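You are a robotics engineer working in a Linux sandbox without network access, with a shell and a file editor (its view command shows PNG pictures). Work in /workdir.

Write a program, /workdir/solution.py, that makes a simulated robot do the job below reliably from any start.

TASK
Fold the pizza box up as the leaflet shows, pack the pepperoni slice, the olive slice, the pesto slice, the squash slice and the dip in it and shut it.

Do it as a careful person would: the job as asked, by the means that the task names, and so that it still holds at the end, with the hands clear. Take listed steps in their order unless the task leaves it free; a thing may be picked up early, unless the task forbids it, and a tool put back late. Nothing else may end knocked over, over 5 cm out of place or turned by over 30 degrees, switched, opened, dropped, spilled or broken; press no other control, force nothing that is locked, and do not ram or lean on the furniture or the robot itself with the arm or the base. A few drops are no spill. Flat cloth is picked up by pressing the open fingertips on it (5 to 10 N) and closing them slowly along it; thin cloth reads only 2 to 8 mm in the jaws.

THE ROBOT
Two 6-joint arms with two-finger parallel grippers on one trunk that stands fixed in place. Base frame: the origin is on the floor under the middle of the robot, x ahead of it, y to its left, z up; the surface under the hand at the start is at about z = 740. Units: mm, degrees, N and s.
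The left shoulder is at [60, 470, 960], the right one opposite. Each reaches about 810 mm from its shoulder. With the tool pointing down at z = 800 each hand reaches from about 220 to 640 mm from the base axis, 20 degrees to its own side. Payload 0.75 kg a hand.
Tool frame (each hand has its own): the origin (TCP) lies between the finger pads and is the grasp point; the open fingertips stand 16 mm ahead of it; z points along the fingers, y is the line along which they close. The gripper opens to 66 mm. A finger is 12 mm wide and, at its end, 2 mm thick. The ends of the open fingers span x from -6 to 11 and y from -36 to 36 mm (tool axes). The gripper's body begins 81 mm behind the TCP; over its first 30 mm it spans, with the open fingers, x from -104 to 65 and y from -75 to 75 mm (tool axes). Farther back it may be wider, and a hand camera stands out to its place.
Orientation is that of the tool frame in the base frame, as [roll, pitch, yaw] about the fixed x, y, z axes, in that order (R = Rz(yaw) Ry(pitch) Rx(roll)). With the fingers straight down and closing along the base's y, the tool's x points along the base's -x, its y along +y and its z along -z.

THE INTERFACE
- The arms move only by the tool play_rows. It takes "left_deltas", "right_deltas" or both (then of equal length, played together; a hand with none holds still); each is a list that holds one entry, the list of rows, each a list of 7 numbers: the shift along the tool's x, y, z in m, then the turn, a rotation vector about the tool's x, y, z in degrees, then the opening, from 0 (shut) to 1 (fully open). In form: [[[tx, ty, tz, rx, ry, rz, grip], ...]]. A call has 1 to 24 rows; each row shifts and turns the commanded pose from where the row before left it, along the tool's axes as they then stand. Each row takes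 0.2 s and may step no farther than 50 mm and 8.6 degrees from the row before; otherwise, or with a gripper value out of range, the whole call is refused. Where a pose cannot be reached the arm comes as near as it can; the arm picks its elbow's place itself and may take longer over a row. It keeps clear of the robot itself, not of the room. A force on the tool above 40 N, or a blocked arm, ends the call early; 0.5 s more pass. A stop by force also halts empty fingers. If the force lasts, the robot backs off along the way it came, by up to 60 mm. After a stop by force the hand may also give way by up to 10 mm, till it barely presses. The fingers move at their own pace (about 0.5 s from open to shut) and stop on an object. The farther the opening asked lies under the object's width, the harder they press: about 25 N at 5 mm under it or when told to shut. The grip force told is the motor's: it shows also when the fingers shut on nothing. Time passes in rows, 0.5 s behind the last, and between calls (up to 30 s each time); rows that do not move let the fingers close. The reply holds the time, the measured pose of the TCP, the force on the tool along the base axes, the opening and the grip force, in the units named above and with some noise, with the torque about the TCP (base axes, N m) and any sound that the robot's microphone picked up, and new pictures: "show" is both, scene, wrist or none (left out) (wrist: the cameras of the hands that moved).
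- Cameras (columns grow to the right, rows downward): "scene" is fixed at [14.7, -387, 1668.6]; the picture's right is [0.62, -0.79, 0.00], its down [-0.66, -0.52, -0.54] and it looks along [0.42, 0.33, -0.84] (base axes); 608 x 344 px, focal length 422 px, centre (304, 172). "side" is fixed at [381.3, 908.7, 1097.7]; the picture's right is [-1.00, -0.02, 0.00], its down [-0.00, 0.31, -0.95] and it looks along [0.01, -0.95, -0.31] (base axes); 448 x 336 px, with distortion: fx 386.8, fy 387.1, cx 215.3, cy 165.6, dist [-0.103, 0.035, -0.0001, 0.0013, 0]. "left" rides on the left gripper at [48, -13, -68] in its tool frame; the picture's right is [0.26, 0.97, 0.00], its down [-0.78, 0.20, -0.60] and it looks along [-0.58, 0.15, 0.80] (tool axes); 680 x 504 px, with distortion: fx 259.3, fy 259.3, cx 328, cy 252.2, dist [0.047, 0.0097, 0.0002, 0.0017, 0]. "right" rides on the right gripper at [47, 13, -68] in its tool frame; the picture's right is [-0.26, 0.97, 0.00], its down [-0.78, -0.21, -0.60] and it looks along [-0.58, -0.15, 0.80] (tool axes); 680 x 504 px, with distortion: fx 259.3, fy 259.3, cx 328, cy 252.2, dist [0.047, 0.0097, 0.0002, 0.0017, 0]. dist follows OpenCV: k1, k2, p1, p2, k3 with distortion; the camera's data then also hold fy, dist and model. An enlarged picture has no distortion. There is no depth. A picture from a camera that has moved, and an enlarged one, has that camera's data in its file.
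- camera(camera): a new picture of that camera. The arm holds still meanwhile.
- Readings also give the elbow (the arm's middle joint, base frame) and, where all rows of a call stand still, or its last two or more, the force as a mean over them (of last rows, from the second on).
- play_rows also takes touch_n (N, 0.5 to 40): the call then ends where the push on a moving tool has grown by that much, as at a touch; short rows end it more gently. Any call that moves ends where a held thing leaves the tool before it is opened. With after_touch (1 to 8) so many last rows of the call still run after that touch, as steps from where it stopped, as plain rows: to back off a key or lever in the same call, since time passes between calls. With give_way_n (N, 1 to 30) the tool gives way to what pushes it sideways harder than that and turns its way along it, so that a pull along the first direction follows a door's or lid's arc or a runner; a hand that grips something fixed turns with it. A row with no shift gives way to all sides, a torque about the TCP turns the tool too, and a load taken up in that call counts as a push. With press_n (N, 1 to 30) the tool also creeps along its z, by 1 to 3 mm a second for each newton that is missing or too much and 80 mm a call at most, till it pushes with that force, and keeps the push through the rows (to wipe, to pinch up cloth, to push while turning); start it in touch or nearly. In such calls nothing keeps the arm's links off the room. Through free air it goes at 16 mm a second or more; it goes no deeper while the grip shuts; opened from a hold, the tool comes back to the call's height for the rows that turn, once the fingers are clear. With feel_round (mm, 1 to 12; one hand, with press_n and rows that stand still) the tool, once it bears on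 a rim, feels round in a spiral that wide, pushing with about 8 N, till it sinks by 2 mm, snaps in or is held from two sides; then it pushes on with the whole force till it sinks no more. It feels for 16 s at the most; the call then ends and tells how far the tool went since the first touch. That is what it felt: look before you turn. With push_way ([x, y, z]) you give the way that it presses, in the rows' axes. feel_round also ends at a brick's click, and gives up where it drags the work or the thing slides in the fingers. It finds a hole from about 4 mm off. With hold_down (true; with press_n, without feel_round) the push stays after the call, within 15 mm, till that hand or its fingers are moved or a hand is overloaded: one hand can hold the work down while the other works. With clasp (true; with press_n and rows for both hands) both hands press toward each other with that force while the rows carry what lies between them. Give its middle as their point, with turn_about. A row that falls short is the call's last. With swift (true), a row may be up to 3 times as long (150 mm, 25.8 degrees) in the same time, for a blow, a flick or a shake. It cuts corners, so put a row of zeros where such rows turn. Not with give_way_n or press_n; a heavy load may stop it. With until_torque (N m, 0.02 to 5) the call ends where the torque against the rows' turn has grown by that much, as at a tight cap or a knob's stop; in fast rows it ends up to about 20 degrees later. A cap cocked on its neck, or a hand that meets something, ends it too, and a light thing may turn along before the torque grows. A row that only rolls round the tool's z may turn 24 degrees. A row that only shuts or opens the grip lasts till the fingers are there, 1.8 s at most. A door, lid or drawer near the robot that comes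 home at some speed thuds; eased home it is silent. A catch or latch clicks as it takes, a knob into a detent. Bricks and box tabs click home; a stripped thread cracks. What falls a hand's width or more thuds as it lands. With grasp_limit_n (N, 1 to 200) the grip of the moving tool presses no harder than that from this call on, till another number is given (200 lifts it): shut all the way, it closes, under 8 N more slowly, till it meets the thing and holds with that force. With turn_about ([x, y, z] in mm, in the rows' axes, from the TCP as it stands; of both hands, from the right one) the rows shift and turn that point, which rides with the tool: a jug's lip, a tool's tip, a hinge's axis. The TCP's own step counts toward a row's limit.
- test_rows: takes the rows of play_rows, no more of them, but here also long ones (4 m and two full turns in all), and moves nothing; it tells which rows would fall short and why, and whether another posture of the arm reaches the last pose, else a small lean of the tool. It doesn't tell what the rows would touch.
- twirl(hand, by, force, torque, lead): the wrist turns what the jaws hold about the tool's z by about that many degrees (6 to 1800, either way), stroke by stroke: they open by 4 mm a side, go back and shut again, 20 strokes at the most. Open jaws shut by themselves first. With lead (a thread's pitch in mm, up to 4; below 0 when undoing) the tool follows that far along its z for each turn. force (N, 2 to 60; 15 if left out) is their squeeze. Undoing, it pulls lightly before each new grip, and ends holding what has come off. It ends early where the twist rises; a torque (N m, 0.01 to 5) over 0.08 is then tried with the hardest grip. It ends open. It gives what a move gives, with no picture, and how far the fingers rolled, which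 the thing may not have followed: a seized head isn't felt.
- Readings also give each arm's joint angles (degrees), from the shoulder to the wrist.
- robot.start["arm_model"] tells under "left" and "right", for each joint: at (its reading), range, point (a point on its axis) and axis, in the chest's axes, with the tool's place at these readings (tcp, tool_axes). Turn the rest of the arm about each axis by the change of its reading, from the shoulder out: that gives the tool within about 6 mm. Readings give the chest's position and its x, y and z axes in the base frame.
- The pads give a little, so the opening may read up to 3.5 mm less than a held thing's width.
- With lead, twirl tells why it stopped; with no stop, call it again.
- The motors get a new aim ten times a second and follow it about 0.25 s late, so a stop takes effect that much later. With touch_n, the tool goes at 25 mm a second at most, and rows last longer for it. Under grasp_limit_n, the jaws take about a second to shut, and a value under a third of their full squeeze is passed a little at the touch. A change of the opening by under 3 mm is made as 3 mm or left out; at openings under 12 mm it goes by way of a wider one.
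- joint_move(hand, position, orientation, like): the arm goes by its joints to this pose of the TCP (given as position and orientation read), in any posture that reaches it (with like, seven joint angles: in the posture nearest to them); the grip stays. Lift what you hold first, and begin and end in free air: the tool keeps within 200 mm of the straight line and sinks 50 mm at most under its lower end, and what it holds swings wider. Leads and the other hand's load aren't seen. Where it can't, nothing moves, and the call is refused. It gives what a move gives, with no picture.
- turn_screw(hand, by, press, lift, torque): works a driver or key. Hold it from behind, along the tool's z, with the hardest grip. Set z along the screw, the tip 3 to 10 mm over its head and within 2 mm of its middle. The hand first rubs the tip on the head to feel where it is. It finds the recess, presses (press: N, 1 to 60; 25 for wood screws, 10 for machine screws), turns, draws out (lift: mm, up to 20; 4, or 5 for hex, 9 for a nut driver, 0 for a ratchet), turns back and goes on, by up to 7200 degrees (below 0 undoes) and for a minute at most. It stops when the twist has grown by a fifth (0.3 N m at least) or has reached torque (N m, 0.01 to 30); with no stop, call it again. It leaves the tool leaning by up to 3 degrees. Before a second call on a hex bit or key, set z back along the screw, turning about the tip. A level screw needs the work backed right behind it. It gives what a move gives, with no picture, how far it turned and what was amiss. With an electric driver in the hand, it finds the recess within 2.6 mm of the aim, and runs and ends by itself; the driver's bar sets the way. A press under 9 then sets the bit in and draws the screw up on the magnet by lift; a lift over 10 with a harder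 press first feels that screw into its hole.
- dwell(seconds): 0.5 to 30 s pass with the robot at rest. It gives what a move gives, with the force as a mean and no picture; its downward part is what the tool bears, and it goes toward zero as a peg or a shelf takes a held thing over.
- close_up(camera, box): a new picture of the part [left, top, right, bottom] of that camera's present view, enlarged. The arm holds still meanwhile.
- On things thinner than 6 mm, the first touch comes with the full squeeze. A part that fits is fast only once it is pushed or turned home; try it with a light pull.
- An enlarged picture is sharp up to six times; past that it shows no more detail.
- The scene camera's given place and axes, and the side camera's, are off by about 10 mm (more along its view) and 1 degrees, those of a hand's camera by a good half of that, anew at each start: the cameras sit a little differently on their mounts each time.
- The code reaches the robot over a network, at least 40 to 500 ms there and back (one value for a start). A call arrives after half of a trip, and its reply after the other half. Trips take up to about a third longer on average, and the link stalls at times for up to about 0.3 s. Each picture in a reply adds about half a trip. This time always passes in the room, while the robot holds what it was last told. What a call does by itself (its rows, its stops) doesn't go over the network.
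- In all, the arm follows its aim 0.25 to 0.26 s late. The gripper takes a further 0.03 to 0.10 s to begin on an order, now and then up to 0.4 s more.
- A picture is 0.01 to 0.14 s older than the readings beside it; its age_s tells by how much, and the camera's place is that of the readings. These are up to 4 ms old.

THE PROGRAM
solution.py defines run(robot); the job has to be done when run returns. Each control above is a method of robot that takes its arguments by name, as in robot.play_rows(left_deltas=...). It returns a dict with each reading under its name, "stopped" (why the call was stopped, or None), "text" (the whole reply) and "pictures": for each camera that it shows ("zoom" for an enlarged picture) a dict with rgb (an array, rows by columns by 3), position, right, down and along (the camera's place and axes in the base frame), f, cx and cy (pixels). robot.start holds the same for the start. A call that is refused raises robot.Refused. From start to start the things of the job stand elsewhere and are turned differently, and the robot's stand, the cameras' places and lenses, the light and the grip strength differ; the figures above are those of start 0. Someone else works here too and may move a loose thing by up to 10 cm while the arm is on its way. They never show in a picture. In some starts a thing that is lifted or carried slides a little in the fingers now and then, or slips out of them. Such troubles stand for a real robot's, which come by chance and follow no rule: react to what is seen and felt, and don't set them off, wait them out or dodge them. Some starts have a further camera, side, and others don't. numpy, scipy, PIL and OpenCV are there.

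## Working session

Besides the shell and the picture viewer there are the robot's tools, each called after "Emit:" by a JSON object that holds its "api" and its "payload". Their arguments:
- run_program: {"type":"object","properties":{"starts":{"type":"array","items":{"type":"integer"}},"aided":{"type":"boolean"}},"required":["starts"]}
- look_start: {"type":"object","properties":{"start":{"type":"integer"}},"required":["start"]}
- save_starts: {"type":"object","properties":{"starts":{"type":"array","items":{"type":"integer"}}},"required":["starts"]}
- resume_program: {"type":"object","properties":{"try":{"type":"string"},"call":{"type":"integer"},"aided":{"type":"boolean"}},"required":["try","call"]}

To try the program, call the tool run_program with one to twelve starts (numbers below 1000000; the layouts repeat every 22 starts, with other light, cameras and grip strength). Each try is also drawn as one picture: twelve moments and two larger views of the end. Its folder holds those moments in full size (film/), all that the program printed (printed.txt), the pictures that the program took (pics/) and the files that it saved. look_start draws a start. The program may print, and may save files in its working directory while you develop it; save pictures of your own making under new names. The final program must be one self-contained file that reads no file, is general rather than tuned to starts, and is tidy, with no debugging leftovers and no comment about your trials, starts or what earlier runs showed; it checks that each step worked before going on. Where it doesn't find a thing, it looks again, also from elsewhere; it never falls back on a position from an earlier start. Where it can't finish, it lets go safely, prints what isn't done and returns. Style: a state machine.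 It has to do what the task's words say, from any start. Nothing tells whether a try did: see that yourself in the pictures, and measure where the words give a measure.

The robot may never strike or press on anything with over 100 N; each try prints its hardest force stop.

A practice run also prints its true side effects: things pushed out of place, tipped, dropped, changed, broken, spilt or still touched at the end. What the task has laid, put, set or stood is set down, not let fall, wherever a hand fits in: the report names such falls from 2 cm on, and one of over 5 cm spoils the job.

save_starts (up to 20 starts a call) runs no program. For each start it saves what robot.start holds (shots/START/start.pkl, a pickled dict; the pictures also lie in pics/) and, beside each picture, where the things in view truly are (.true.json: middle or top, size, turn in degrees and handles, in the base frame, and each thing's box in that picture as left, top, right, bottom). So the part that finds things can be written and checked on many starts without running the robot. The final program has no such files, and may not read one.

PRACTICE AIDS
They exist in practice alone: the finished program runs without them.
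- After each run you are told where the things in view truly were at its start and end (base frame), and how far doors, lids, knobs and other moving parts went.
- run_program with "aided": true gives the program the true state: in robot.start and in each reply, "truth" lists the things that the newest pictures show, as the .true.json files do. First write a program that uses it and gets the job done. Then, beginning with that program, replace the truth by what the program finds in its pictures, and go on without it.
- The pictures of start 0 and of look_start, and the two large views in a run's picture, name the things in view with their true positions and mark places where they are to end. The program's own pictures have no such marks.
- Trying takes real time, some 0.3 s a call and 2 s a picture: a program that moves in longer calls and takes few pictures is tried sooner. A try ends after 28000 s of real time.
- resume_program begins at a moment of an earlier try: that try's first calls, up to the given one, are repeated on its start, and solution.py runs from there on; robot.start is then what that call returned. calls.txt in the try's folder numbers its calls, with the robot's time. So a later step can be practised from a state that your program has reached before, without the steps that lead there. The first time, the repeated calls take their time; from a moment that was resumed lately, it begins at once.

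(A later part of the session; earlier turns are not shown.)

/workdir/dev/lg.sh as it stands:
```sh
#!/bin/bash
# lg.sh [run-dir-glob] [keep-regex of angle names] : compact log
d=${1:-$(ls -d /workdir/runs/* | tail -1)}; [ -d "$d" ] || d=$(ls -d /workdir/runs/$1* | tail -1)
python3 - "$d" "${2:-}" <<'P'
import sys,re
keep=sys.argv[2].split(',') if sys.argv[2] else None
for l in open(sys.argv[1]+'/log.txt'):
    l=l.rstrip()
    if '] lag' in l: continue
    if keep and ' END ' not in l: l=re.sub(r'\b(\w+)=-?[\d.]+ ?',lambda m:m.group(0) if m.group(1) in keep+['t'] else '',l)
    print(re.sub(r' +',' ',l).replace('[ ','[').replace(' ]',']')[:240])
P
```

Emit:
{"api": "run_program", "payload": {"starts": [2,3,19,10,1,4], "aided": true}}

```text
start 2: the program ran to its end; ended at 1271 s after 564 calls; force stops 0; side effects: none; picture: runs/059_start2/film.png
truly, at the start (base frame, mm): pizza box middle [412.0, 39.0, 741.0], turned -30.0 degrees; pepperoni slice middle [354.0, -247.0, 759.0], turned -102.0 degrees; pizza box inside top [412.0, 40.0, 742.0], turned -30.0 degrees; olive slice middle [339.0, -336.0, 759.0], turned -101.0 degrees; pesto slice middle [461.0, -265.0, 759.0], turned -97.0 degrees; squash slice middle [446.0, -354.0, 759.0], turned -101.0 degrees; dip middle [554.0, -326.0, 760.0], turned -100.0 degrees; pizza box front wall middle [352.0, -66.0, 741.0], turned to -0.0 degrees (shut 90.0, open 0.0); pizza box left side middle [310.0, 97.0, 741.0], turned to 0.0 degrees (shut 90.0, open 0.0); pizza box left front ear middle [250.0, -10.0, 741.0], turned to -0.0 degrees (shut 90.0, open 0.0); pizza box wall top middle [338.0, -91.0, 741.0], turned to -0.0 degrees (shut 90.0, open 0.0); pizza box inner wall middle [324.0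, -115.0, 741.0], turned to 0.0 degrees (shut 90.0, open 0.0); pizza box right side middle [513.0, -18.0, 741.0], turned to 0.0 degrees (shut 90.0, open 0.0); pizza box back wall middle [471.0, 144.0, 741.0], turned to -0.0 degrees (shut 90.0, open 0.0); pizza box right front ear middle [453.0, -124.0, 741.0], turned to -0.0 degrees (shut 90.0, open 0.0); pizza box left back ear middle [370.0, 201.0, 741.0], turned to 0.0 degrees (shut 90.0, open 0.0)
truly, at the end (base frame, mm): pizza box middle [402.0, -75.0, 741.0], turned 2.0 degrees; pepperoni slice middle [358.0, -15.0, 751.0], turned -88.0 degrees; pizza box inside top [402.0, -73.0, 742.0], turned 2.0 degrees; olive slice middle [360.0, -128.0, 751.0], turned -88.0 degrees; pesto slice middle [439.0, -14.0, 751.0], turned -89.0 degrees; squash slice middle [445.0, -123.0, 751.0], turned -85.0 degrees; dip middle [404.0, -71.0, 753.0], turned 173.0 degrees; pizza box wall top middle [406.0, -168.0, 792.0], turned to 91.2 degrees (shut 90.0, open 0.0); serving board middle [450.0, -309.0, 745.0], turned -100.0 degrees; pizza box left front ear middle [343.0, -170.0, 767.0], turned to 89.6 degrees (shut 90.0, open 0.0); pizza box front wall middle [406.0, -171.0, 767.0], turned to 89.5 degrees (shut 90.0, open 0.0); pizza box inner wall middle [406.0, -165.0, 767.0], turned to 88.0 degrees (shut 90.0, open 0.0); pizza box lid flap middle [405.0, -161.0, 764.0], turned to 85.5 degrees (shut 90.0, open 0.0); pizza box right front ear middle [468.0, -166.0, 767.0], turned to 89.6 degrees (shut 90.0, open 0.0); pizza box left side middle [311.0, -78.0, 767.0], turned to 89.5 degrees (shut 90.0, open 0.0); pizza box left lid wing middle [315.0, -75.0, 768.0], turned to 88.8 degrees (shut 90.0, open 0.0)
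truly, parts that move: pizza box front wall turns from 90 (shut) to 0 (open) degrees: -0 at the start, -0.1 to 90.7 on the way, 89.5 at the end; pizza box left side turns from 90 (shut) to 0 (open) degrees: 0 at the start, 0 to 141.9 on the way, 89.5 at the end; pizza box left front ear turns from 90 (shut) to 0 (open) degrees: -0 at the start, -12.4 to 166.7 on the way, 89.6 at the end; pizza box wall top turns from 90 (shut) to 0 (open) degrees: -0 at the start, -0.1 to 91.7 on the way, 91.2 at the end; pizza box inner wall turns from 90 (shut) to 0 (open) degrees: 0 at the start, 0 to 109.9 on the way, 88 at the end; pizza box right side turns from 90 (shut) to 0 (open) degrees: 0 at the start, 0 to 136.4 on the way, 89.5 at the end; pizza box back wall turns from 90 (shut) to 0 (open) degrees: -0 at the start, -0.8 to 87.7 on the way, 87.7 at the end; pizza box right front ear turns from 90 (shut) to 0 (open) degrees: -0 at the start, -1.7 to 166.7 on the way, 89.6 at the end
FAILED shut the lid
calls 564 fw=89.5 ns=89.5 nfe=89.6 wt=91.2 iw=88 fs=89.5 bw=87.7 ffe=89.6 nbe=89.5 ng=88.8 lid=94.3 lf=85.5 fg=90.6 fbe=86.8

start 3: the program ran to its end; ended at 186 s after 72 calls; force stops 0; side effects: none; picture: runs/059_start3/film.png
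truly, at the start (base frame, mm): pizza box middle [412.0, 37.0, 741.0], turned 38.0 degrees; pepperoni slice middle [337.0, -290.0, 759.0], turned -86.0 degrees; pizza box inside top [411.0, 38.0, 742.0], turned 38.0 degrees; olive slice middle [347.0, -379.0, 759.0], turned -85.0 degrees; pesto slice middle [445.0, -279.0, 759.0], turned -81.0 degrees; squash slice middle [454.0, -368.0, 759.0], turned -85.0 degrees; dip middle [551.0, -313.0, 760.0], turned -84.0 degrees; serving board middle [446.0, -324.0, 745.0], turned -84.0 degrees; pizza box left side middle [321.0, -36.0, 741.0], turned to 0.0 degrees (shut 90.0, open 0.0); pizza box back wall middle [337.0, 132.0, 741.0], turned to -0.0 degrees (shut 90.0, open 0.0); pizza box left back ear middle [246.0, 59.0, 741.0], turned to 0.0 degrees (shut 90.0, open 0.0); pizza box front wall middle [487.0, -58.0, 741.0], turned to -0.0 degrees (shut 90.0, open 0.0); pizza box left front ear middle [397.0, -131.0, 741.0], turned to -0.0 degrees (shut 90.0, open 0.0); pizza box right side middle [504.0, 109.0, 741.0], turned to 0.0 degrees (shut 90.0, open 0.0); pizza box wall top middle [505.0, -80.0, 741.0], turned to -0.0 degrees (shut 90.0, open 0.0); pizza box right back ear middle [429.0, 203.0, 741.0], turned to 0.0 degrees (shut 90.0, open 0.0)
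truly, at the end (base frame, mm): pizza box middle [412.0, 37.0, 741.0], turned 38.0 degrees; pepperoni slice middle [337.0, -290.0, 759.0], turned -86.0 degrees; pizza box inside top [411.0, 38.0, 742.0], turned 38.0 degrees; olive slice middle [347.0, -379.0, 759.0], turned -85.0 degrees; pesto slice middle [445.0, -279.0, 759.0], turned -81.0 degrees; squash slice middle [454.0, -368.0, 759.0], turned -85.0 degrees; dip middle [551.0, -313.0, 760.0], turned -84.0 degrees; pizza box inner wall middle [522.0, -102.0, 741.0], turned to -0.0 degrees (shut 90.0, open 0.0); pizza box wall top middle [505.0, -80.0, 741.0], turned to -0.0 degrees (shut 90.0, open 0.0); pizza box lid middle [265.0, 223.0, 741.0], turned to 0.0 degrees (shut 90.0, open 0.0); pizza box front wall middle [487.0, -58.0, 741.0], turned to -0.0 degrees (shut 90.0, open 0.0); pizza box lid flap middle [195.0, 311.0, 741.0], turned to 0.0 degrees (shut 90.0, open 0.0); pizza box right lid wing middle [347.0, 293.0, 741.0], turned to 0.0 degrees (shut 90.0, open 0.0); pizza box left lid wing middle [178.0, 159.0, 741.0], turned to 0.0 degrees (shut 90.0, open 0.0); pizza box left front ear middle [397.0, -131.0, 741.0], turned to -0.0 degrees (shut 90.0, open 0.0); pizza box right front ear middle [579.0, 14.0, 741.0], turned to -0.0 degrees (shut 90.0, open 0.0)
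truly, parts that move: pizza box left side turns from 90 (shut) to 0 (open) degrees: 0 at the start, 0 to 0 on the way, 0 at the end; pizza box back wall turns from 90 (shut) to 0 (open) degrees: -0 at the start, -0 to -0 on the way, -0 at the end; pizza box left back ear turns from 90 (shut) to 0 (open) degrees: 0 at the start, 0 to 0 on the way, 0 at the end; pizza box front wall turns from 90 (shut) to 0 (open) degrees: -0 at the start, -0 to -0 on the way, -0 at the end; pizza box left front ear turns from 90 (shut) to 0 (open) degrees: -0 at the start, -0 to -0 on the way, -0 at the end; pizza box right side turns from 90 (shut) to 0 (open) degrees: 0 at the start, 0 to 0 on the way, 0 at the end; pizza box wall top turns from 90 (shut) to 0 (open) degrees: -0 at the start, -0 to -0 on the way, -0 at the end; pizza box right back ear turns from 90 (shut) to 0 (open) degrees: 0 at the start, 0 to 0 on the way, 0 at the end
fold the near side: a move was cut short: out of reach
fold the near side: a move was cut short: out of reach
fold the near side: a move was cut short: out of reach
fold the near side: a move was cut short: out of reach
FAILED fold the near side
calls 72

start 19: the program ran to its end; ended at 1052 s after 500 calls; force stops 0; side effects: pizza olive broken; picture: runs/059_start19/film.png
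truly, at the start (base frame, mm): pizza box middle [358.0, -4.0, 741.0], turned -23.0 degrees; pepperoni slice middle [280.0, -272.0, 759.0], turned -87.0 degrees; pizza box inside top [358.0, -3.0, 743.0], turned -23.0 degrees; olive slice middle [288.0, -362.0, 759.0], turned -86.0 degrees; pesto slice middle [388.0, -263.0, 759.0], turned -82.0 degrees; squash slice middle [395.0, -353.0, 759.0], turned -86.0 degrees; dip middle [493.0, -299.0, 760.0], turned -85.0 degrees; serving board middle [388.0, -308.0, 745.0], turned -85.0 degrees; pizza box left side middle [250.0, 40.0, 741.0], turned to 0.0 degrees (shut 90.0, open 0.0); pizza box left front ear middle [203.0, -72.0, 741.0], turned to -0.0 degrees (shut 90.0, open 0.0); pizza box front wall middle [311.0, -116.0, 741.0], turned to -0.0 degrees (shut 90.0, open 0.0); pizza box right front ear middle [419.0, -162.0, 741.0], turned to -0.0 degrees (shut 90.0, open 0.0); pizza box inner wall middle [290.0, -168.0, 741.0], turned to 0.0 degrees (shut 90.0, open 0.0); pizza box wall top middle [301.0, -142.0, 741.0], turned to 0.0 degrees (shut 90.0, open 0.0); pizza box left back ear middle [296.0, 151.0, 741.0], turned to 0.0 degrees (shut 90.0, open 0.0); pizza box back wall middle [404.0, 108.0, 741.0], turned to 0.0 degrees (shut 90.0, open 0.0)
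truly, at the end (base frame, mm): pizza box middle [396.0, -75.0, 741.0], turned 0.0 degrees; pepperoni slice middle [354.0, -15.0, 751.0], turned -90.0 degrees; pizza box inside top [396.0, -73.0, 742.0], turned 0.0 degrees; olive slice middle [359.0, -126.0, 749.0], turned -88.0 degrees; pesto slice middle [435.0, -36.0, 751.0], turned -90.0 degrees; squash slice middle [432.0, -108.0, 751.0], turned -89.0 degrees; dip middle [493.0, -299.0, 760.0], turned -85.0 degrees; pizza box left side middle [304.0, -75.0, 767.0], turned to 90.1 degrees (shut 90.0, open 0.0); pizza box wall top middle [396.0, -168.0, 792.0], turned to 91.3 degrees (shut 90.0, open 0.0); pizza box left back ear middle [332.0, 19.0, 766.0], turned to 87.2 degrees (shut 90.0, open 0.0); pizza box left front ear middle [334.0, -168.0, 766.0], turned to 89.6 degrees (shut 90.0, open 0.0); pizza box lid flap middle [394.0, 226.0, 866.0], turned to 72.8 degrees (shut 90.0, open 0.0); pizza box inner wall middle [396.0, -165.0, 767.0], turned to 87.8 degrees (shut 90.0, open 0.0); pizza box front wall middle [396.0, -171.0, 767.0], turned to 89.5 degrees (shut 90.0, open 0.0); pizza box back wall middle [395.0, 43.0, 753.0], turned to 27.3 degrees (shut 90.0, open 0.0); pizza box right side middle [487.0, -74.0, 767.0], turned to 89.4 degrees (shut 90.0, open 0.0)
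truly, parts that move: pizza box left side turns from 90 (shut) to 0 (open) degrees: 0 at the start, 0 to 137 on the way, 90.1 at the end; pizza box left front ear turns from 90 (shut) to 0 (open) degrees: -0 at the start, -2.7 to 169 on the way, 89.6 at the end; pizza box front wall turns from 90 (shut) to 0 (open) degrees: -0 at the start, -0.1 to 91.5 on the way, 89.5 at the end; pizza box right front ear turns from 90 (shut) to 0 (open) degrees: -0 at the start, -1.6 to 168.8 on the way, 89.6 at the end; pizza box inner wall turns from 90 (shut) to 0 (open) degrees: 0 at the start, 0 to 110.6 on the way, 87.8 at the end; pizza box wall top turns from 90 (shut) to 0 (open) degrees: 0 at the start, -0.1 to 92.3 on the way, 91.3 at the end; pizza box left back ear turns from 90 (shut) to 0 (open) degrees: 0 at the start, -2.7 to 168.2 on the way, 87.2 at the end; pizza box back wall turns from 90 (shut) to 0 (open) degrees: 0 at the start, -0.7 to 27.5 on the way, 27.3 at the end
FAILED make room for the dip
calls 500 ns=90.1 nfe=89.6 fw=89.5 ffe=89.6 iw=87.8 wt=91.3 nbe=87.2 bw=27.3 ng=89.9 lid=-1.1 fbe=86.3 fg=90.6 fs=89.4 lf=72.8

start 10: the program ran to its end; ended at 182 s after 72 calls; force stops 0; side effects: none; picture: runs/059_start10/film.png
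truly, at the start (base frame, mm): pizza box middle [381.0, 26.0, 741.0], turned 26.0 degrees; pepperoni slice middle [275.0, -267.0, 759.0], turned -90.0 degrees; pizza box inside top [380.0, 28.0, 742.0], turned 26.0 degrees; olive slice middle [278.0, -357.0, 759.0], turned -89.0 degrees; pesto slice middle [382.0, -263.0, 759.0], turned -85.0 degrees; squash slice middle [386.0, -353.0, 759.0], turned -89.0 degrees; dip middle [486.0, -304.0, 760.0], turned -88.0 degrees; pizza box left side middle [277.0, -26.0, 741.0], turned to 0.0 degrees (shut 90.0, open 0.0); pizza box left back ear middle [223.0, 82.0, 741.0], turned to 0.0 degrees (shut 90.0, open 0.0); pizza box left front ear middle [331.0, -135.0, 741.0], turned to -0.0 degrees (shut 90.0, open 0.0); pizza box back wall middle [327.0, 135.0, 741.0], turned to -0.0 degrees (shut 90.0, open 0.0); pizza box front wall middle [435.0, -82.0, 741.0], turned to -0.0 degrees (shut 90.0, open 0.0); pizza box wall top middle [448.0, -107.0, 741.0], turned to -0.0 degrees (shut 90.0, open 0.0); pizza box inner wall middle [460.0, -132.0, 741.0], turned to -0.0 degrees (shut 90.0, open 0.0); pizza box right side middle [485.0, 78.0, 741.0], turned to 0.0 degrees (shut 90.0, open 0.0); pizza box left lid wing middle [178.0, 194.0, 741.0], turned to 0.0 degrees (shut 90.0, open 0.0)
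truly, at the end (base frame, mm): pizza box middle [381.0, 26.0, 741.0], turned 26.0 degrees; pepperoni slice middle [275.0, -267.0, 759.0], turned -90.0 degrees; pizza box inside top [380.0, 28.0, 742.0], turned 26.0 degrees; olive slice middle [278.0, -357.0, 759.0], turned -89.0 degrees; pesto slice middle [382.0, -263.0, 759.0], turned -85.0 degrees; squash slice middle [386.0, -353.0, 759.0], turned -89.0 degrees; dip middle [486.0, -304.0, 760.0], turned -88.0 degrees; pizza box inner wall middle [460.0, -132.0, 741.0], turned to -0.0 degrees (shut 90.0, open 0.0); pizza box wall top middle [448.0, -107.0, 741.0], turned to -0.0 degrees (shut 90.0, open 0.0); pizza box lid middle [275.0, 239.0, 741.0], turned to 0.0 degrees (shut 90.0, open 0.0); pizza box front wall middle [435.0, -82.0, 741.0], turned to -0.0 degrees (shut 90.0, open 0.0); pizza box lid flap middle [225.0, 339.0, 741.0], turned to 0.0 degrees (shut 90.0, open 0.0); pizza box right lid wing middle [370.0, 290.0, 741.0], turned to 0.0 degrees (shut 90.0, open 0.0); pizza box left lid wing middle [178.0, 194.0, 741.0], turned to 0.0 degrees (shut 90.0, open 0.0); pizza box left front ear middle [331.0, -135.0, 741.0], turned to -0.0 degrees (shut 90.0, open 0.0); pizza box right front ear middle [540.0, -31.0, 741.0], turned to -0.0 degrees (shut 90.0, open 0.0)
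truly, parts that move: pizza box left side turns from 90 (shut) to 0 (open) degrees: 0 at the start, 0 to 0 on the way, 0 at the end; pizza box left back ear turns from 90 (shut) to 0 (open) degrees: 0 at the start, 0 to 0 on the way, 0 at the end; pizza box left front ear turns from 90 (shut) to 0 (open) degrees: -0 at the start, -0 to -0 on the way, -0 at the end; pizza box back wall turns from 90 (shut) to 0 (open) degrees: -0 at the start, -0 to -0 on the way, -0 at the end; pizza box front wall turns from 90 (shut) to 0 (open) degrees: -0 at the start, -0 to -0 on the way, -0 at the end; pizza box wall top turns from 90 (shut) to 0 (open) degrees: -0 at the start, -0 to -0 on the way, -0 at the end; pizza box inner wall turns from 90 (shut) to 0 (open) degrees: -0 at the start, -0 to -0 on the way, -0 at the end; pizza box right side turns from 90 (shut) to 0 (open) degrees: 0 at the start, 0 to 0 on the way, 0 at the end
fold the near side: a move was cut short: out of reach
fold the near side: a move was cut short: out of reach
fold the near side: a move was cut short: out of reach
fold the near side: a move was cut short: out of reach
FAILED fold the near side
calls 72

start 1: the program ran to its end; ended at 1226 s after 572 calls; force stops 0; side effects: none; picture: runs/059_start1/film.png
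truly, at the start (base frame, mm): pizza box middle [390.0, -12.0, 741.0], turned -21.0 degrees; pepperoni slice middle [282.0, -276.0, 759.0], turned -97.0 degrees; pizza box inside top [390.0, -11.0, 742.0], turned -21.0 degrees; olive slice middle [275.0, -365.0, 759.0], turned -95.0 degrees; pesto slice middle [389.0, -284.0, 759.0], turned -92.0 degrees; squash slice middle [382.0, -374.0, 759.0], turned -96.0 degrees; dip middle [488.0, -337.0, 760.0], turned -94.0 degrees; pizza box left front ear middle [238.0, -85.0, 741.0], turned to -0.0 degrees (shut 90.0, open 0.0); pizza box left side middle [280.0, 29.0, 741.0], turned to 0.0 degrees (shut 90.0, open 0.0); pizza box front wall middle [347.0, -126.0, 741.0], turned to -0.0 degrees (shut 90.0, open 0.0); pizza box wall top middle [337.0, -152.0, 741.0], turned to -0.0 degrees (shut 90.0, open 0.0); pizza box inner wall middle [327.0, -178.0, 741.0], turned to 0.0 degrees (shut 90.0, open 0.0); pizza box left back ear middle [323.0, 141.0, 741.0], turned to 0.0 degrees (shut 90.0, open 0.0); pizza box right front ear middle [455.0, -168.0, 741.0], turned to -0.0 degrees (shut 90.0, open 0.0); pizza box back wall middle [432.0, 101.0, 741.0], turned to -0.0 degrees (shut 90.0, open 0.0); pizza box right side middle [499.0, -54.0, 741.0], turned to 0.0 degrees (shut 90.0, open 0.0)
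truly, at the end (base frame, mm): pizza box middle [399.0, -86.0, 741.0], turned 1.0 degrees; pepperoni slice middle [356.0, -28.0, 751.0], turned -88.0 degrees; pizza box inside top [399.0, -85.0, 742.0], turned 1.0 degrees; olive slice middle [361.0, -139.0, 751.0], turned -88.0 degrees; pesto slice middle [439.0, -25.0, 751.0], turned -95.0 degrees; squash slice middle [440.0, -136.0, 751.0], turned -84.0 degrees; dip middle [400.0, -83.0, 753.0], turned 177.0 degrees; serving board middle [383.0, -329.0, 745.0], turned -94.0 degrees; pizza box wall top middle [401.0, -179.0, 792.0], turned to 91.6 degrees (shut 90.0, open 0.0); pizza box left front ear middle [339.0, -181.0, 767.0], turned to 89.6 degrees (shut 90.0, open 0.0); pizza box front wall middle [401.0, -182.0, 767.0], turned to 89.5 degrees (shut 90.0, open 0.0); pizza box inner wall middle [401.0, -176.0, 767.0], turned to 87.6 degrees (shut 90.0, open 0.0); pizza box lid flap middle [401.0, -172.0, 764.0], turned to 85.6 degrees (shut 90.0, open 0.0); pizza box right front ear middle [463.0, -178.0, 767.0], turned to 89.6 degrees (shut 90.0, open 0.0); pizza box left side middle [308.0, -88.0, 767.0], turned to 89.5 degrees (shut 90.0, open 0.0); pizza box lid middle [399.0, -80.0, 789.0], turned to 94.3 degrees (shut 90.0, open 0.0)
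truly, parts that move: pizza box left front ear turns from 90 (shut) to 0 (open) degrees: -0 at the start, -11.7 to 166 on the way, 89.6 at the end; pizza box left side turns from 90 (shut) to 0 (open) degrees: 0 at the start, 0 to 141.5 on the way, 89.5 at the end; pizza box front wall turns from 90 (shut) to 0 (open) degrees: -0 at the start, -0.1 to 91.8 on the way, 89.5 at the end; pizza box wall top turns from 90 (shut) to 0 (open) degrees: -0 at the start, -0.1 to 91.9 on the way, 91.6 at the end; pizza box inner wall turns from 90 (shut) to 0 (open) degrees: 0 at the start, 0 to 109.7 on the way, 87.6 at the end; pizza box left back ear turns from 90 (shut) to 0 (open) degrees: 0 at the start, -11.7 to 167.7 on the way, 89.6 at the end; pizza box right front ear turns from 90 (shut) to 0 (open) degrees: -0 at the start, -1 to 169.1 on the way, 89.6 at the end; pizza box back wall turns from 90 (shut) to 0 (open) degrees: -0 at the start, -1.2 to 87.7 on the way, 87.7 at the end
FAILED shut the lid
calls 572 nfe=89.6 ns=89.5 fw=89.5 wt=91.6 iw=87.6 nbe=89.6 ffe=89.6 bw=87.7 fs=89.6 ng=89.8 lid=94.3 fbe=89.4 lf=85.6 fg=90

start 4: the program ran to its end; ended at 1354 s after 598 calls; force stops 1, the hardest at 46 N; side effects: none; picture: runs/059_start4/film.png
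truly, at the start (base frame, mm): pizza box middle [380.0, 55.0, 741.0], turned 21.0 degrees; pepperoni slice middle [371.0, -273.0, 759.0], turned -99.0 degrees; pizza box inside top [379.0, 56.0, 742.0], turned 21.0 degrees; olive slice middle [360.0, -362.0, 759.0], turned -98.0 degrees; pesto slice middle [478.0, -286.0, 759.0], turned -94.0 degrees; squash slice middle [467.0, -375.0, 759.0], turned -98.0 degrees; dip middle [574.0, -343.0, 760.0], turned -97.0 degrees; pizza box left side middle [271.0, 14.0, 741.0], turned to 0.0 degrees (shut 90.0, open 0.0); pizza box left front ear middle [314.0, -101.0, 741.0], turned to -0.0 degrees (shut 90.0, open 0.0); serving board middle [470.0, -330.0, 745.0], turned -97.0 degrees; pizza box left back ear middle [229.0, 126.0, 741.0], turned to 0.0 degrees (shut 90.0, open 0.0); pizza box front wall middle [423.0, -59.0, 741.0], turned to -0.0 degrees (shut 90.0, open 0.0); pizza box back wall middle [337.0, 168.0, 741.0], turned to -0.0 degrees (shut 90.0, open 0.0); pizza box wall top middle [432.0, -85.0, 741.0], turned to -0.0 degrees (shut 90.0, open 0.0); pizza box inner wall middle [442.0, -111.0, 741.0], turned to -0.0 degrees (shut 90.0, open 0.0); pizza box right side middle [489.0, 96.0, 741.0], turned to 0.0 degrees (shut 90.0, open 0.0)
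truly, at the end (base frame, mm): pizza box middle [399.0, -85.0, 741.0], turned 3.0 degrees; pepperoni slice middle [355.0, -27.0, 751.0], turned -86.0 degrees; pizza box inside top [399.0, -83.0, 742.0], turned 3.0 degrees; olive slice middle [359.0, -144.0, 751.0], turned -85.0 degrees; pesto slice middle [438.0, -25.0, 751.0], turned -91.0 degrees; squash slice middle [442.0, -133.0, 751.0], turned -82.0 degrees; dip middle [399.0, -80.0, 753.0], turned 177.0 degrees; pizza box wall top middle [403.0, -178.0, 792.0], turned to 91.8 degrees (shut 90.0, open 0.0); pizza box left front ear middle [341.0, -180.0, 767.0], turned to 89.6 degrees (shut 90.0, open 0.0); pizza box front wall middle [403.0, -180.0, 767.0], turned to 89.5 degrees (shut 90.0, open 0.0); serving board middle [470.0, -330.0, 745.0], turned -97.0 degrees; pizza box inner wall middle [403.0, -174.0, 767.0], turned to 87.3 degrees (shut 90.0, open 0.0); pizza box lid flap middle [403.0, -170.0, 764.0], turned to 85.5 degrees (shut 90.0, open 0.0); pizza box right front ear middle [465.0, -174.0, 767.0], turned to 89.6 degrees (shut 90.0, open 0.0); pizza box left side middle [307.0, -89.0, 767.0], turned to 89.5 degrees (shut 90.0, open 0.0); pizza box left lid wing middle [311.0, -85.0, 768.0], turned to 89.8 degrees (shut 90.0, open 0.0)
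truly, parts that move: pizza box left side turns from 90 (shut) to 0 (open) degrees: 0 at the start, 0 to 137.5 on the way, 89.5 at the end; pizza box left front ear turns from 90 (shut) to 0 (open) degrees: -0 at the start, -3.4 to 169.4 on the way, 89.6 at the end; pizza box left back ear turns from 90 (shut) to 0 (open) degrees: 0 at the start, -3.4 to 168.7 on the way, 89.5 at the end; pizza box front wall turns from 90 (shut) to 0 (open) degrees: -0 at the start, -0.1 to 90.9 on the way, 89.5 at the end; pizza box back wall turns from 90 (shut) to 0 (open) degrees: -0 at the start, -1.2 to 87.8 on the way, 87.7 at the end; pizza box wall top turns from 90 (shut) to 0 (open) degrees: -0 at the start, -0.1 to 91.9 on the way, 91.8 at the end; pizza box inner wall turns from 90 (shut) to 0 (open) degrees: -0 at the start, -0 to 109.3 on the way, 87.3 at the end; pizza box right side turns from 90 (shut) to 0 (open) degrees: 0 at the start, 0 to 136.5 on the way, 89.5 at the end
fold the near front ear: a move was cut short: stopped in row 9 (right hand): the force on the tool passe
FAILED shut the lid
calls 598 ns=89.5 nfe=89.6 nbe=89.5 fw=89.5 bw=87.7 wt=91.8 iw=87.3 fs=89.5 fbe=88.1 lid=94.3 ng=89.8 fg=90.6 lf=85.5 ffe=89.6
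```

```bash
cd /workdir; python3 dev/sm.py 59; for s in 2 1 4; do echo == $s; dev/lg.sh runs/059_start$s lid,bw | sed -n '/STATE shut/,$p' | grep -v 'tuck l' | head -24; done
```

```text
start1 surv:32 find:3 ns:40o2s1 fs:50p2s1 fbe:29s1 nbe:12 ffe:16 nfe:12 fw:21 iwi:45 nw:40s2 fw:36s1 lf:25 bw:19 find:3 pep:18 oli:19 pes:19 squ:20 make:18r2 dip:17 shut!:27 shut!:17 shut!:17 shut!:17
start10 surv:32 find:3 ns!:4 ns!:11 ns!:11 ns!:11
start19 surv:32 find:3 ns:42s2 fs:36s1 fbe:15 nbe:12 ffe:16 nfe:12 fw:24 iwi:45 nw:39s2 fw:36s1 lf:26 bw:19 find:3 pep:19 oli!:11 oli:27 pes:20 squ:19 make!:11 make!:11 make!:11 make!:11
start2 surv:32 find:3 ns:48o2s2 fs:37s1 fbe:15 nbe:12 ffe:16 nfe:12 fw:22 iwi:45 nw:33s1 fw:36s1 lf:24 bw:19 find:3 pep:20 oli:17 pes:20 squ:20 make:29r3 dip:20 shut!:30 shut!:17 shut!:17 shut!:17
start3 surv:32 find:3 ns!:4 ns!:11 ns!:11 ns!:11
start4 surv:32 find:3 ns:41s2 fs:70p3s2 fbe:15 nbe:12 ffe:16 nfe!:3 nfe:21 fw:24 iwi:45 nw:35s1 fw:35s1 lf:26 bw:19 find:3 pep:16 oli:17 pes:19 squ:16 make:30r3 dip:19 shut!:30 shut!:17 shut!:17 shut!:17
== 2
[483] STATE shut the lid t=1066
[486] see l 214 240 [402.1 -74.] 2.6 bw=26 lid=-1 | T ([402.0, -76.0], 2.0, 0) lid=-1.3 
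[488] see r 83 92 [401.3 -77.7] 2.3 bw=26 lid=-1 | T ([402.0, -76.0], 2.0, 0) 
[493] anchor [405.7 -166.9 795.1] miss [0.9 -1.9 -1.7] gap 65.7 0.7 F [3. 1. 16.] | 
[493] ([402.0, -76.0], 2.0, 0)
[495] under o [200.6 -1.6 67.7] i [199. -1.6 69.3] miss [1.7 -1.6 -2.1] gap 2.3 0.0 F [-6. 4. 6.] | lid=-1.2 
[496] upright o [-16.2 4.3 200.1] i [-17.8 4.3 201.7] miss [-1.3 4.3 -4.1] gap 2.3 0.0 F [-8. 10. 1.] | lid=7.6 
[497] lid o [-115.3 4. 102.] i [-117. 4. 103.6] miss [1.3 4. -3.8] gap 2.3 0.4 F [-10. 15. 8.] | lid=65.8 
[497] ([402.0, -76.0], 2.0, 0)
[506] low o [-125.4 3.4 50.1] i [-127. 3.3 51.7] miss [3.5 3.4 -9.9] gap 2.3 0.1 F [-8. 12. 5.] | lid=93.3 
[507] home o [-127.5 2.5 46.8] i [-128. 2.5 47.4] miss [2.3 2.5 -4.7] gap 0.8 0.1 F [-0. 3. 14.] | lid=93.5 
[507] ([402.0, -75.0], 2.0, 0)
[513] see l 343 410 [400. -73.4] 2.2 bw=88 lid=87 | T ([403.0, -75.0], 2.0, 0) 
[513] lid height 66.86258984307504
[513] END shut the lid False fw=89.5 ns=89.5 nfe=89.6 wt=91.2 iw=88 fs=89.5 bw=26.6 ffe=89.6 nbe=89.4 ng=88.8 lid=91.8 lf=87.8 fg=90.6 fbe=86.8 ([403.0, -75.0], 2.0, 0)
[513] STATE shut the lid t=1136
[520] see l 349 409 [399.3 -72.8] 2.2 bw=88 lid=87 | T ([403.0, -75.0], 2.0, 0) 
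[522] see l 154 184 [401.7 -73.6] 2.6 bw=88 lid=91 | T ([403.0, -75.0], 2.0, 0) bw=87.5 
[524] low o [-127.4 0.1 56.7] i [-128.8 0.1 58.] miss [1.5 0.1 -3.5] gap 1.9 0.1 F [-8. 12. 5.] | lid=91.8 
[525] home o [-126.8 0.4 47.1] i [-127.3 0.4 47.7] miss [3. 0.4 -4.3] gap 0.8 0.0 F [-0. 2. 10.] | lid=94.4 
[525] ([402.0, -75.0], 2.0, 0)
[530] see l 356 414 [398.8 -74.4] 2.1 bw=88 lid=87 | T ([402.0, -75.0], 2.0, 0) 
[530] lid height 67.43348585445656
[530] END shut the lid False fw=89.5 ns=89.5 nfe=89.6 wt=91.2 iw=88 fs=89.5 bw=87.7 ffe=89.6 nbe=89.5 ng=88.8 lid=94.3 lf=85.5 fg=90.6 fbe=86.8 ([402.0, -75.0], 2.0, 0)
== 1
[494] STATE shut the lid t=1036
[497] see l 277 323 [399.2 -81.6] 1.6 bw=27 lid=-2 | T ([398.0, -86.0], 1.0, 0) lid=-1.2 
[499] see r 111 113 [399.5 -86.] 1.4 bw=27 lid=-2 | T ([398.0, -86.0], 1.0, 0) 
[501] anchor [400.8 -174.3 795.7] miss [-0.7 -1.3 -1.2] gap 66.0 0.0 F [2. 0. 16.] | 
[501] ([398.0, -86.0], 1.0, 0)
[503] under o [197.7 -0.7 71.5] i [196. -0.7 73.2] miss [-0.8 -0.7 0.4] gap 2.4 0.0 F [-7. 3. 4.] | lid=-1.1 
[504] upright o [-16.3 2.2 203.8] i [-18. 2.3 205.5] miss [-1.5 2.2 -0.4] gap 2.4 0.2 F [-9. 8. -1.] | lid=7.7 
[505] lid o [-116.5 2.3 102.2] i [-118.2 2.3 103.9] miss [0.1 2.3 -3.5] gap 2.4 0.1 F [-9. 11. 4.] | lid=66 
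[505] ([398.0, -86.0], 1.0, 0)
[514] low o [-127. -0.3 54.6] i [-128.7 -0.2 56.2] miss [1.8 -0.2 -5.4] gap 2.4 0.0 F [-8. 12. 6.] | lid=91.5 
[515] home o [-127.6 -0.5 47.3] i [-128.3 -0.5 48.] miss [2.1 -0.5 -4.1] gap 1.0 0.0 F [-2. 3. 11.] | lid=94.3 
[515] ([399.0, -86.0], 2.0, 0)
[521] see l 457 469 [400. -81.3] 1.5 bw=89 lid=86 | T ([399.0, -86.0], 2.0, 0) 
[521] lid height 66.91180900623101
[521] END shut the lid False nfe=89.6 ns=89.5 fw=89.5 wt=91.6 iw=87.5 nbe=89.6 ffe=89.6 bw=87.6 fs=89.5 ng=89.9 lid=93.6 fbe=89.4 lf=86.2 fg=90.2 ([399.0, -86.0], 2.0, 0)
[521] STATE shut the lid t=1099
[528] see l 449 459 [399.6 -79.5] 1.5 bw=89 lid=86 | T ([399.0, -86.0], 2.0, 0) lid=93.6 
[530] see l 281 347 [398.7 -83.5] 1.5 bw=89 lid=89 | T ([399.0, -86.0], 2.0, 0) bw=87.6 
[532] low o [-125.9 0.7 55.5] i [-127.6 0.7 57.2] miss [2.9 0.7 -4.4] gap 2.4 0.1 F [-8. 11. 5.] | lid=93.6 
[533] home o [-126.4 0.2 46.1] i [-127.1 0.2 46.8] miss [3.2 0.2 -5.3] gap 1.0 0.2 F [-1. -1. 10.] | lid=94.4 
[533] ([399.0, -86.0], 2.0, 0)
[538] see l 461 470 [399.4 -81.1] 1.5 bw=89 lid=86 | T ([399.0, -86.0], 2.0, 0) lid=94.3 
[538] lid height 66.46137875873669
[538] END shut the lid False nfe=89.6 ns=89.5 fw=89.5 wt=91.6 iw=87.5 nbe=89.5 ffe=89.6 bw=87.7 fs=89.5 ng=89.8 lid=94.3 fbe=89.4 lf=85.5 fg=90.1 ([399.0, -86.0], 2.0, 0)
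== 4
[517] STATE shut the lid t=1147
[518] TEXT ['stops so far: 1, the hardest at 46 N']
[519] TEXT ['stops so far: 1, the hardest at 46 N']
[520] see l 238 261 [400.5 -81.4] 3.3 bw=27 lid=-1 | T ([398.0, -85.0], 3.0, 0) lid=-1.2 
[521] TEXT ['stops so far: 1, the hardest at 46 N']
[522] see r 83 90 [400.8 -85.4] 3.1 bw=27 lid=-1 | T ([398.0, -85.0], 3.0, 0) 
[523] TEXT ['stops so far: 1, the hardest at 46 N']
[524] TEXT ['stops so far: 1, the hardest at 46 N']
[525] TEXT ['stops so far: 1, the hardest at 46 N']
[526] TEXT ['stops so far: 1, the hardest at 46 N']
[527] TEXT ['stops so far: 1, the hardest at 46 N']
[527] anchor [405.1 -173.8 795.4] miss [-0.4 -1.6 -1.7] gap 66.1 0.0 F [-3. -1. 16.] | 
[527] ([398.0, -85.0], 3.0, 0)
[528] TEXT ['stops so far: 1, the hardest at 46 N']
[529] TEXT ['stops so far: 1, the hardest at 46 N']
[529] under o [198. -1. 73.2] i [195.6 -1. 75.6] miss [-0.4 -1. 1.4] gap 3.4 0.2 F [-8. 4. 5.] | lid=-1.1 
[530] TEXT ['stops so far: 1, the hardest at 46 N']
[530] upright o [-14.2 2.3 205.7] i [-16.6 2.3 208.1] miss [0.3 2.3 1.8] gap 3.4 0.0 F [-8. 10. 0.] | lid=7.4 
[531] TEXT ['stops so far: 1, the hardest at 46 N']
[531] lid o [-116.1 2.1 107.3] i [-118.5 2. 109.7] miss [0.1 2.1 1.9] gap 3.4 0.0 F [-8. 12. 3.] | lid=64.2 
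[531] ([398.0, -85.0], 3.0, 0)
[532] TEXT ['stops so far: 1, the hardest at 46 N']
[533] TEXT ['stops so far: 1, the hardest at 46 N']
[534] TEXT ['stops so far: 1, the hardest at 46 N']
```

```bash
cd /workdir; dev/lg.sh runs/059_start19 lid | sed -n '/STATE pack the pep/,$p' | head -70; echo; dev/lg.sh runs/059_start3 x| tail -20
```

```text
[360] STATE pack the pepperoni slice t=794
[361] food pepperoni slice 0.15 [280. -271.9 750.] 2 | T [280.0, -272.0, 759.0] -87.0 0
[363] food pepperoni slice 0.13 [282.7 -272.5 750.] 2 | T [280.0, -272.0, 759.0] -87.0 0
[369] gripped [285.9 -270.7 757.2] miss [2.8 1.7 1.2] gap 45.8 2.4 F [-1. -0. 3.] | 
[370] carried [339.5 -105.4 816.9] miss [-1.9 -0.7 0.5] gap 45.4 2.9 F [-7. -11. 1.] | 
[371] food pepperoni slice 0.35 [-6.7 1.1 -0.] -1 | T [334.0, -105.0, 819.0] -89.0 1
[371] see r 58 98 [396.9 -76.6] 0.9 lid=-1 | T ([395.0, -76.0], 1.0, 0) 
[376] set [357.6 -34.3 749.5] miss [-1. 2.5 2.2] gap 45.8 3.0 F [-8. -13. 6.] | 
[379] food pepperoni slice 0.19 [355.2 -34.5 742.4] 1 | T [353.0, -35.0, 751.0] -89.0 0
[379] END pack the pepperoni slice True ([395.0, -76.0], 1.0, 0)
[379] STATE pack the olive slice t=827
[381] food olive slice 0.26 [287.5 -360.9 750.] 4 | T [288.0, -362.0, 759.0] -86.0 0
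[383] food olive slice 0.23 [286.8 -362.2 750.] 4 | T [288.0, -362.0, 759.0] -86.0 0
[389] gripped [297.4 -353.9 762.9] miss [10.3 8.4 6.9] gap 16.6 1.6 F [-3. 2. 20.] | lid=-1 
[390] END pack the olive slice False ([395.0, -76.0], 1.0, 0)
[390] STATE pack the olive slice t=853
[397] see l 316 322 [396.9 -75.] 0.6 lid=-1 | T ([395.0, -76.0], 1.0, 0) lid=-1 
[399] food olive slice 0.47 [313.6 -312.4 750.] 6 | T [318.0, -312.0, 756.0] -85.0 1
[401] food olive slice 0.26 [314.3 -311.1 750.] 4 | T [318.0, -312.0, 756.0] -85.0 1
[407] gripped [315.6 -309.4 755.8] miss [0.9 1.6 -0.2] gap 50.6 2.1 F [-4. -1. 3.] | 
[408] carried [339. -104.7 815.3] miss [-1.6 0.9 -1.1] gap 50.6 2.2 F [-6. -11. 1.] | 
[409] food olive slice 0.50 [-1.8 1.4 -0.] 0 | T [342.0, -104.0, 816.0] -90.0 1
[409] see r 62 92 [397.1 -76.7] 0.9 lid=-1 | T ([395.0, -76.0], 1.0, 0) 
[414] set [356.3 -109.8 748.3] miss [1.4 1.1 0.7] gap 50.6 2.3 F [-8. -8. 4.] | 
[417] food olive slice 0.50 [356.8 -108.3 742.4] 1 | T [359.0, -109.0, 749.0] -90.0 1
[417] END pack the olive slice True ([395.0, -76.0], 1.0, 0)
[417] STATE pack the pesto slice t=898
[419] food pesto slice 0.47 [390. -261.8 750.] 9 | T [391.0, -262.0, 759.0] -81.0 0
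[421] food pesto slice 0.07 [390. -261.8 750.] 10 | T [391.0, -262.0, 759.0] -81.0 0
[427] gripped [392.6 -260.6 756.8] miss [2.3 1.2 0.8] gap 46.7 1.4 F [-5. -3. 4.] | 
[428] carried [340.5 -106.8 816.1] miss [-0.4 0.8 -0.3] gap 46.7 1.9 F [-7. -10. 1.] | 
[429] food pesto slice 0.48 [-2.7 -0.6 -0.] 0 | T [339.0, -107.0, 818.0] -90.0 0
[429] see r 60 91 [397.1 -76.6] 0.8 lid=-1 | T ([395.0, -76.0], 1.0, 0) 
[434] set [435.9 -35.4 749.3] miss [1. 0.2 2.] gap 46.7 2.1 F [-10. -13. 4.] | 
[437] food pesto slice 0.09 [433.5 -35.2 742.4] -0 | T [434.0, -36.0, 751.0] -90.0 0
[437] END pack the pesto slice True ([395.0, -76.0], 1.0, 0)
[437] STATE pack the squash slice t=935
[439] food squash slice 0.16 [397.1 -351.2 750.] 1 | T [398.0, -353.0, 759.0] -88.0 0
[441] food squash slice 0.22 [397.8 -351.9 750.] 1 | T [398.0, -353.0, 759.0] -88.0 0
[446] gripped [402. -351.2 756.9] miss [3.8 0.7 0.9] gap 51.8 3.5 F [-3. -1. 4.] | lid=-1 
[447] carried [339.8 -105.9 815.4] miss [-1.1 1.4 -1.] gap 51.8 3.5 F [-7. -11. 2.] | 
[448] food squash slice 0.49 [-4. 0. -0.] -0 | T [337.0, -106.0, 818.0] -88.0 1
[448] see r 56 94 [397. -76.5] 1.0 lid=-1 | T ([395.0, -76.0], 1.0, 0) 
[453] set [434.9 -107.7 749.2] miss [-2.4 1.6 2.] gap 51.8 3.5 F [-9. -10. 6.] | 
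[456] food squash slice 0.24 [431.8 -108. 742.4] 1 | T [432.0, -108.0, 751.0] -89.0 0
[456] END pack the squash slice True ([395.0, -76.0], 1.0, 0)
[456] STATE make room for the dip t=970
[458] see r 111 133 [396.8 -76.3] 0.8 lid=-1 | T ([395.0, -76.0], 1.0, 0) 
[460] food pepperoni slice 0.27 [354.5 -33.8 742.4] 1 | T [353.0, -35.0, 751.0] -89.0 0
[460] food olive slice 0.56 [356. -107. 742.4] 0 | T [358.0, -109.0, 749.0] -89.0 1
[460] edges [np.float64(13.716112512171218), np.float64(-7.794984121427433)]
[464] parted [363.3 -71.8 747.3] miss [-0.8 1.6 0.8] gap 43.8 0.1 F [6. 9. -2.] | 
[467] food pepperoni slice 0.28 [356.2 -15.8 742.4] 1 | T [354.0, -15.0, 751.0] -90.0 0
[467] food olive slice 0.59 [356.5 -123.7 742.4] 1 | T [359.0, -126.0, 749.0] -88.0 1
[467] END make room for the dip False ([396.0, -75.0], 0.0, 0)
[467] STATE make room for the dip t=989
[474] see l 322 325 [397.4 -73.9] 0.4 lid=-2 | T ([396.0, -75.0], 0.0, 0) lid=-1.1 
[476] see r 96 114 [397. -75.1] 0.6 lid=-2 | T ([396.0, -75.0], 0.0, 0) 
[478] food pepperoni slice 0.27 [356.2 -15.8 742.4] 1 | T [354.0, -15.0, 751.0] -90.0 0
[478] food olive slice 0.60 [357.2 -123.7 742.4] 1 | T [359.0, -126.0, 749.0] -88.0 1
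[478] END make room for the dip False ([396.0, -75.0], 0.0, 0)
[478] STATE make room for the dip t=1010
[485] see l 321 325 [397.4 -73.5] 0.4 lid=-2 | T ([396.0, -75.0], 0.0, 0) lid=-1.1 
[487] see r 111 134 [396.9 -75.1] 0.7 lid=-2 | T ([396.0, -75.0], 0.0, 0) 
[489] food pepperoni slice 0.28 [356.9 -15.8 742.4] 1 | T [354.0, -15.0, 751.0] -90.0 0
[489] food olive slice 0.60 [357.2 -124.4 742.4] 1 | T [359.0, -126.0, 749.0] -88.0 1
[489] END make room for the dip False ([396.0, -75.0], 0.0, 0)
[489] STATE make room for the dip t=1030
[496] see l 320 327 [397.1 -73.5] 0.4 lid=-1 | T ([396.0, -75.0], 0.0, 0) lid=-1.1 
[498] see r 104 125 [397. -75.2] 0.6 lid=-1 | T ([396.0, -75.0], 0.0, 0) 

[39] TROUBLE [('fold_flap', 1339), ('bring_to', 1291), ('slide', 787), ('move', 585)] Trouble('a move was cut short: out of reach')
[39] END fold the near side False ([412.0, 37.0], 38.0, 0)
[39] STATE fold the near side t=96
[46] see l 222 247 [413.4 38.7] 38.7 | T ([412.0, 37.0], 38.0, 0)
[48] see l 89 147 [412.3 42.3] 38.9 | T ([412.0, 37.0], 38.0, 0)
[50] TEXT ["left hand out of reach, approached as far as the arm can: row 3 (row 3: the arm would meet the robot's body; short by 11.0 mm and 0.0 degrees)"]
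[50] TROUBLE [('fold_flap', 1339), ('bring_to', 1291), ('slide', 787), ('move', 585)] Trouble('a move was cut short: out of reach')
[50] END fold the near side False ([412.0, 37.0], 38.0, 0)
[50] STATE fold the near side t=125
[57] see l 220 244 [413.7 38.9] 38.8 | T ([412.0, 37.0], 38.0, 0)
[59] see l 90 145 [411.9 43.1] 38.9 | T ([412.0, 37.0], 38.0, 0)
[61] TEXT ["left hand out of reach, approached as far as the arm can: row 3 (row 3: the arm would meet the robot's body; short by 10.0 mm and 0.0 degrees)"]
[61] TROUBLE [('fold_flap', 1339), ('bring_to', 1291), ('slide', 787), ('move', 585)] Trouble('a move was cut short: out of reach')
[61] END fold the near side False ([412.0, 37.0], 38.0, 0)
[61] STATE fold the near side t=156
[68] see l 224 248 [413.5 38.1] 38.7 | T ([412.0, 37.0], 38.0, 0)
[70] see l 90 148 [412.3 43.2] 38.9 | T ([412.0, 37.0], 38.0, 0)
[72] TEXT ["left hand out of reach, approached as far as the arm can: row 3 (row 3: the arm would meet the robot's body; short by 10.0 mm and 0.0 degrees)"]
[72] TROUBLE [('fold_flap', 1339), ('bring_to', 1291), ('slide', 787), ('move', 585)] Trouble('a move was cut short: out of reach')
[72] END fold the near side False ([412.0, 37.0], 38.0, 0)
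```

```bash
cd /workdir; cat src/g_food.py; sed -n 380,400p runs/059_start19/calls.txt | cut -c1-200; ls runs/059_start19/pics | sed -n '/^38/p;/^39/p'; cat runs/059_start19/printed.txt | tail -5; ls runs/059_start19 | grep -v '^ck\|^v[0-9]\|^f[0-9]'
```

```text
# ---------------------------------------------------------------- the food

BOARD, SLICE, TUB = (300.0, 176.0, 10.0), (70.0, 52.0, 18.0), (51.0, 51.0, 21.0)
CRUST, WOOD = (140, 80, 48), (135, 110, 85)
Food = namedtuple("Food", "size ground topping radii spots")
FOODS = {
    "pepperoni slice": Food(SLICE, (185, 130, 75), (120, 48, 45), (-1, 9.2), ((-13, 10), (16, 11), (-12, -12), (16, -10))),
    "olive slice": Food(SLICE, (165, 137, 90), (50, 44, 40), (2.2, 5.6),
                        ((-21, 14), (-6, 13), (9, 13), (20, 13), (-19, -1), (-5, 1), (9, -1), (23, 1),
                         (-21, -15), (-7, -16), (9, -14), (21, -14))),
    "pesto slice": Food(SLICE, (105, 117, 53), (188, 171, 140), (-1, 5.3), ((-13, 11), (14, 11), (-12, -10), (16, -9))),
    "squash slice": Food(SLICE, (182, 136, 68), (168, 87, 37), (-1, 6),
                         ((-20, 11), (0, 12), (21, 12), (-20, -12), (1, -12), (21, -11))),
    "dip": Food(TUB, WOOD, (208, 195, 175), (-1, 25.5), ((0, 0),)),
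}
MISFIT = 0.58
CAST = np.array([0.42, 0.6, 1.8])  # an overall shift of the tones by this much rules a match out


def tones(colours):
    """Red against green, green against blue, and brightness."""
    red, green, blue = np.moveaxis(np.log(np.asarray(colours, np.float32) + 8), -1, 0)
    return np.stack([1.5 * (red - green), 1.5 * (green - blue), (red + green + blue) / 3], -1)


def top_view(food, cell):
    """How a food looks from above, long side along x."""
    half = np.array(food.size[:2]) / 2 + (5 if food.size == TUB else -1)
    points = grid(*half, cell)[..., :2]
    colours = np.full(points.shape[:2] + (3,), food.ground, np.float32)
    for spot in food.spots:
        distance = np.linalg.norm(points - spot, axis=-1)
        colours[(distance > food.radii[0]) & (distance < food.radii[1])] = food.topping
    if food.size == SLICE:
        colours[np.any(np.abs(points) > (31.7, 23.3), -1)] = CRUST
    return tones(cv2.GaussianBlur(colours, (0, 0), 2.0 / cell, borderType=cv2.BORDER_REPLICATE))


def match_food(picture, food, place, span, yaws, cell):
    """The best match for a food within `span` of a place under it: its misfit (0 is perfect) and its place."""
    look = top_view(food, cell)
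    tone, (height, width) = look.mean((0, 1)), look.shape[:2]
    ramps = [ramp / np.sqrt(np.mean(ramp**2)) for ramp in np.float32(grid(width // 2, height // 2, 1)).transpose(2, 0, 1)[:2]]
    look -= tone
    look[..., 2] -= sum(ramp * np.mean(ramp * look[..., 2]) for ramp in ramps)
    contrast = np.sqrt((look**2).sum(-1).mean())
    points = grid(span + width * cell / 2, span + height * cell / 2, cell) + UP * food.size[2]
    middles = np.s_[height // 2:-(height // 2), width // 2:-(width // 2)]
    best = (np.inf, place)

    def local_mean(image):
        return cv2.blur(image.astype(np.float32), (width, height))[middles]

    for yaw in yaws:
        frame = corrected(place, [0, 0, yaw, 0, 0, 0])
        ahead = picture.frame.inverse(frame(points))
        pixels = picture.project(ahead)
        shown = picture.shows(pixels) & (ahead[..., 2] > 30)
        image = (tones(cv2.GaussianBlur(picture.colours(pixels), (0, 0), 1.6 / cell)) - tone) * shown[..., None]
        cast = local_mean(image)
        shade = sum((cv2.matchTemplate(image[..., 2].copy(), ramp, cv2.TM_CCORR) / ramp.size)**2 for ramp in ramps)
        spread = np.sqrt(np.maximum(local_mean((image**2).sum(-1)) - (cast**2).sum(-1) - shade, 1e-4))
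        likeness = cv2.matchTemplate(image, look, cv2.TM_CCORR) / (width * height * spread * contrast)
        misfit = 1 - likeness + ((cast / CAST)**2).sum(-1) + 0.3 * np.log(spread / contrast)**2 + 1 - local_mean(shown)
        at = np.unravel_index(np.argmin(misfit), misfit.shape)
        if misfit[at] < best[0]:
            best = float(misfit[at]), Frame(frame.axes, frame(points[middles][at] * [1, 1, 0]))
    return best


def find_food(picture, food, place, span):
    """Search coarsely in all turns, then finely; returns the misfit and the place."""
    turns = ([0], [0]) if food.size == TUB else (range(-180, 180, 8), np.arange(-7.5, 8, 1.5))
    place = match_food(picture, food, place, span, turns[0], 2.0)[1]
    misfit, place = match_food(picture, food, place, 6, turns[1], 0.7)
    return misfit, Frame(rot_z(wrap(place.yaw, 180)), place.origin)


def search_board(picture):
    top = [block_corners(BOARD)[[1, 3, 7, 5]]]
    place = search(picture, top, Frame(origin=[430, -340, TABLE_Z]), (170, 130), range(-45, 46, 5))[1]
    return search(picture, top, place, (10, 10), range(-4, 5), 2.5)


def at_food(place, height, jaw=OPEN):
    """The waypoint at which the fingertips lie either side of a food, so far above what it stands on."""
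    return way(place([-np.tan(np.radians(10)) * (height - 8), 0, height]), place.axes @ hand_axes(0, 0, 10), jaw)


def holds_food(arm):
    return 36 < arm.gap < 58


def set_food_down(rig, arm, place):
    rig.move({arm: [at_food(place, TABLE_Z + 72 - place.origin[2], 0), at_food(place, 30, 0)]}, step=15, swing=8, rest=1)
    rig.settle(arm)
    rig.move({arm: [at_food(place, 4, 0)]}, step=6, rest=2)
    NOTE("set", arm)
    let_food_go(rig, arm, place)


def let_food_go(rig, arm, place):
    rig.move({arm: [at_food(place, height, 61) for height in (4, 4, 4, 4, 25, 85)]}, step=15)


380 830.9 s play_rows
381 831.0 s camera
382 835.4 s play_rows
383 835.6 s camera
384 837.6 s play_rows
385 838.7 s play_rows
386 839.7 s play_rows
387 840.8 s play_rows
388 842.2 s play_rows
389 849.7 s play_rows
390 852.6 s play_rows
391 855.2 s play_rows
392 856.1 s joint_move
393 857.0 s joint_move
394 859.0 s play_rows
395 862.3 s play_rows
396 862.5 s camera
397 865.8 s play_rows
398 868.6 s play_rows
399 868.7 s camera
400 871.0 s play_rows
383_left.json
383_left.png
389_left.json
389_left.png
398_left.json
398_left.png
FAILED make room for the dip
calls 500 ns=90.1 nfe=89.6 fw=89.5 ffe=89.6 iw=87.8 wt=91.3 nbe=87.2 bw=27.3 ng=89.9 lid=-1.1 fbe=86.3 fg=90.6 fs=89.4 lf=72.8
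calls.txt
film
film.png
log.txt
pics
printed.txt
solution.py
```

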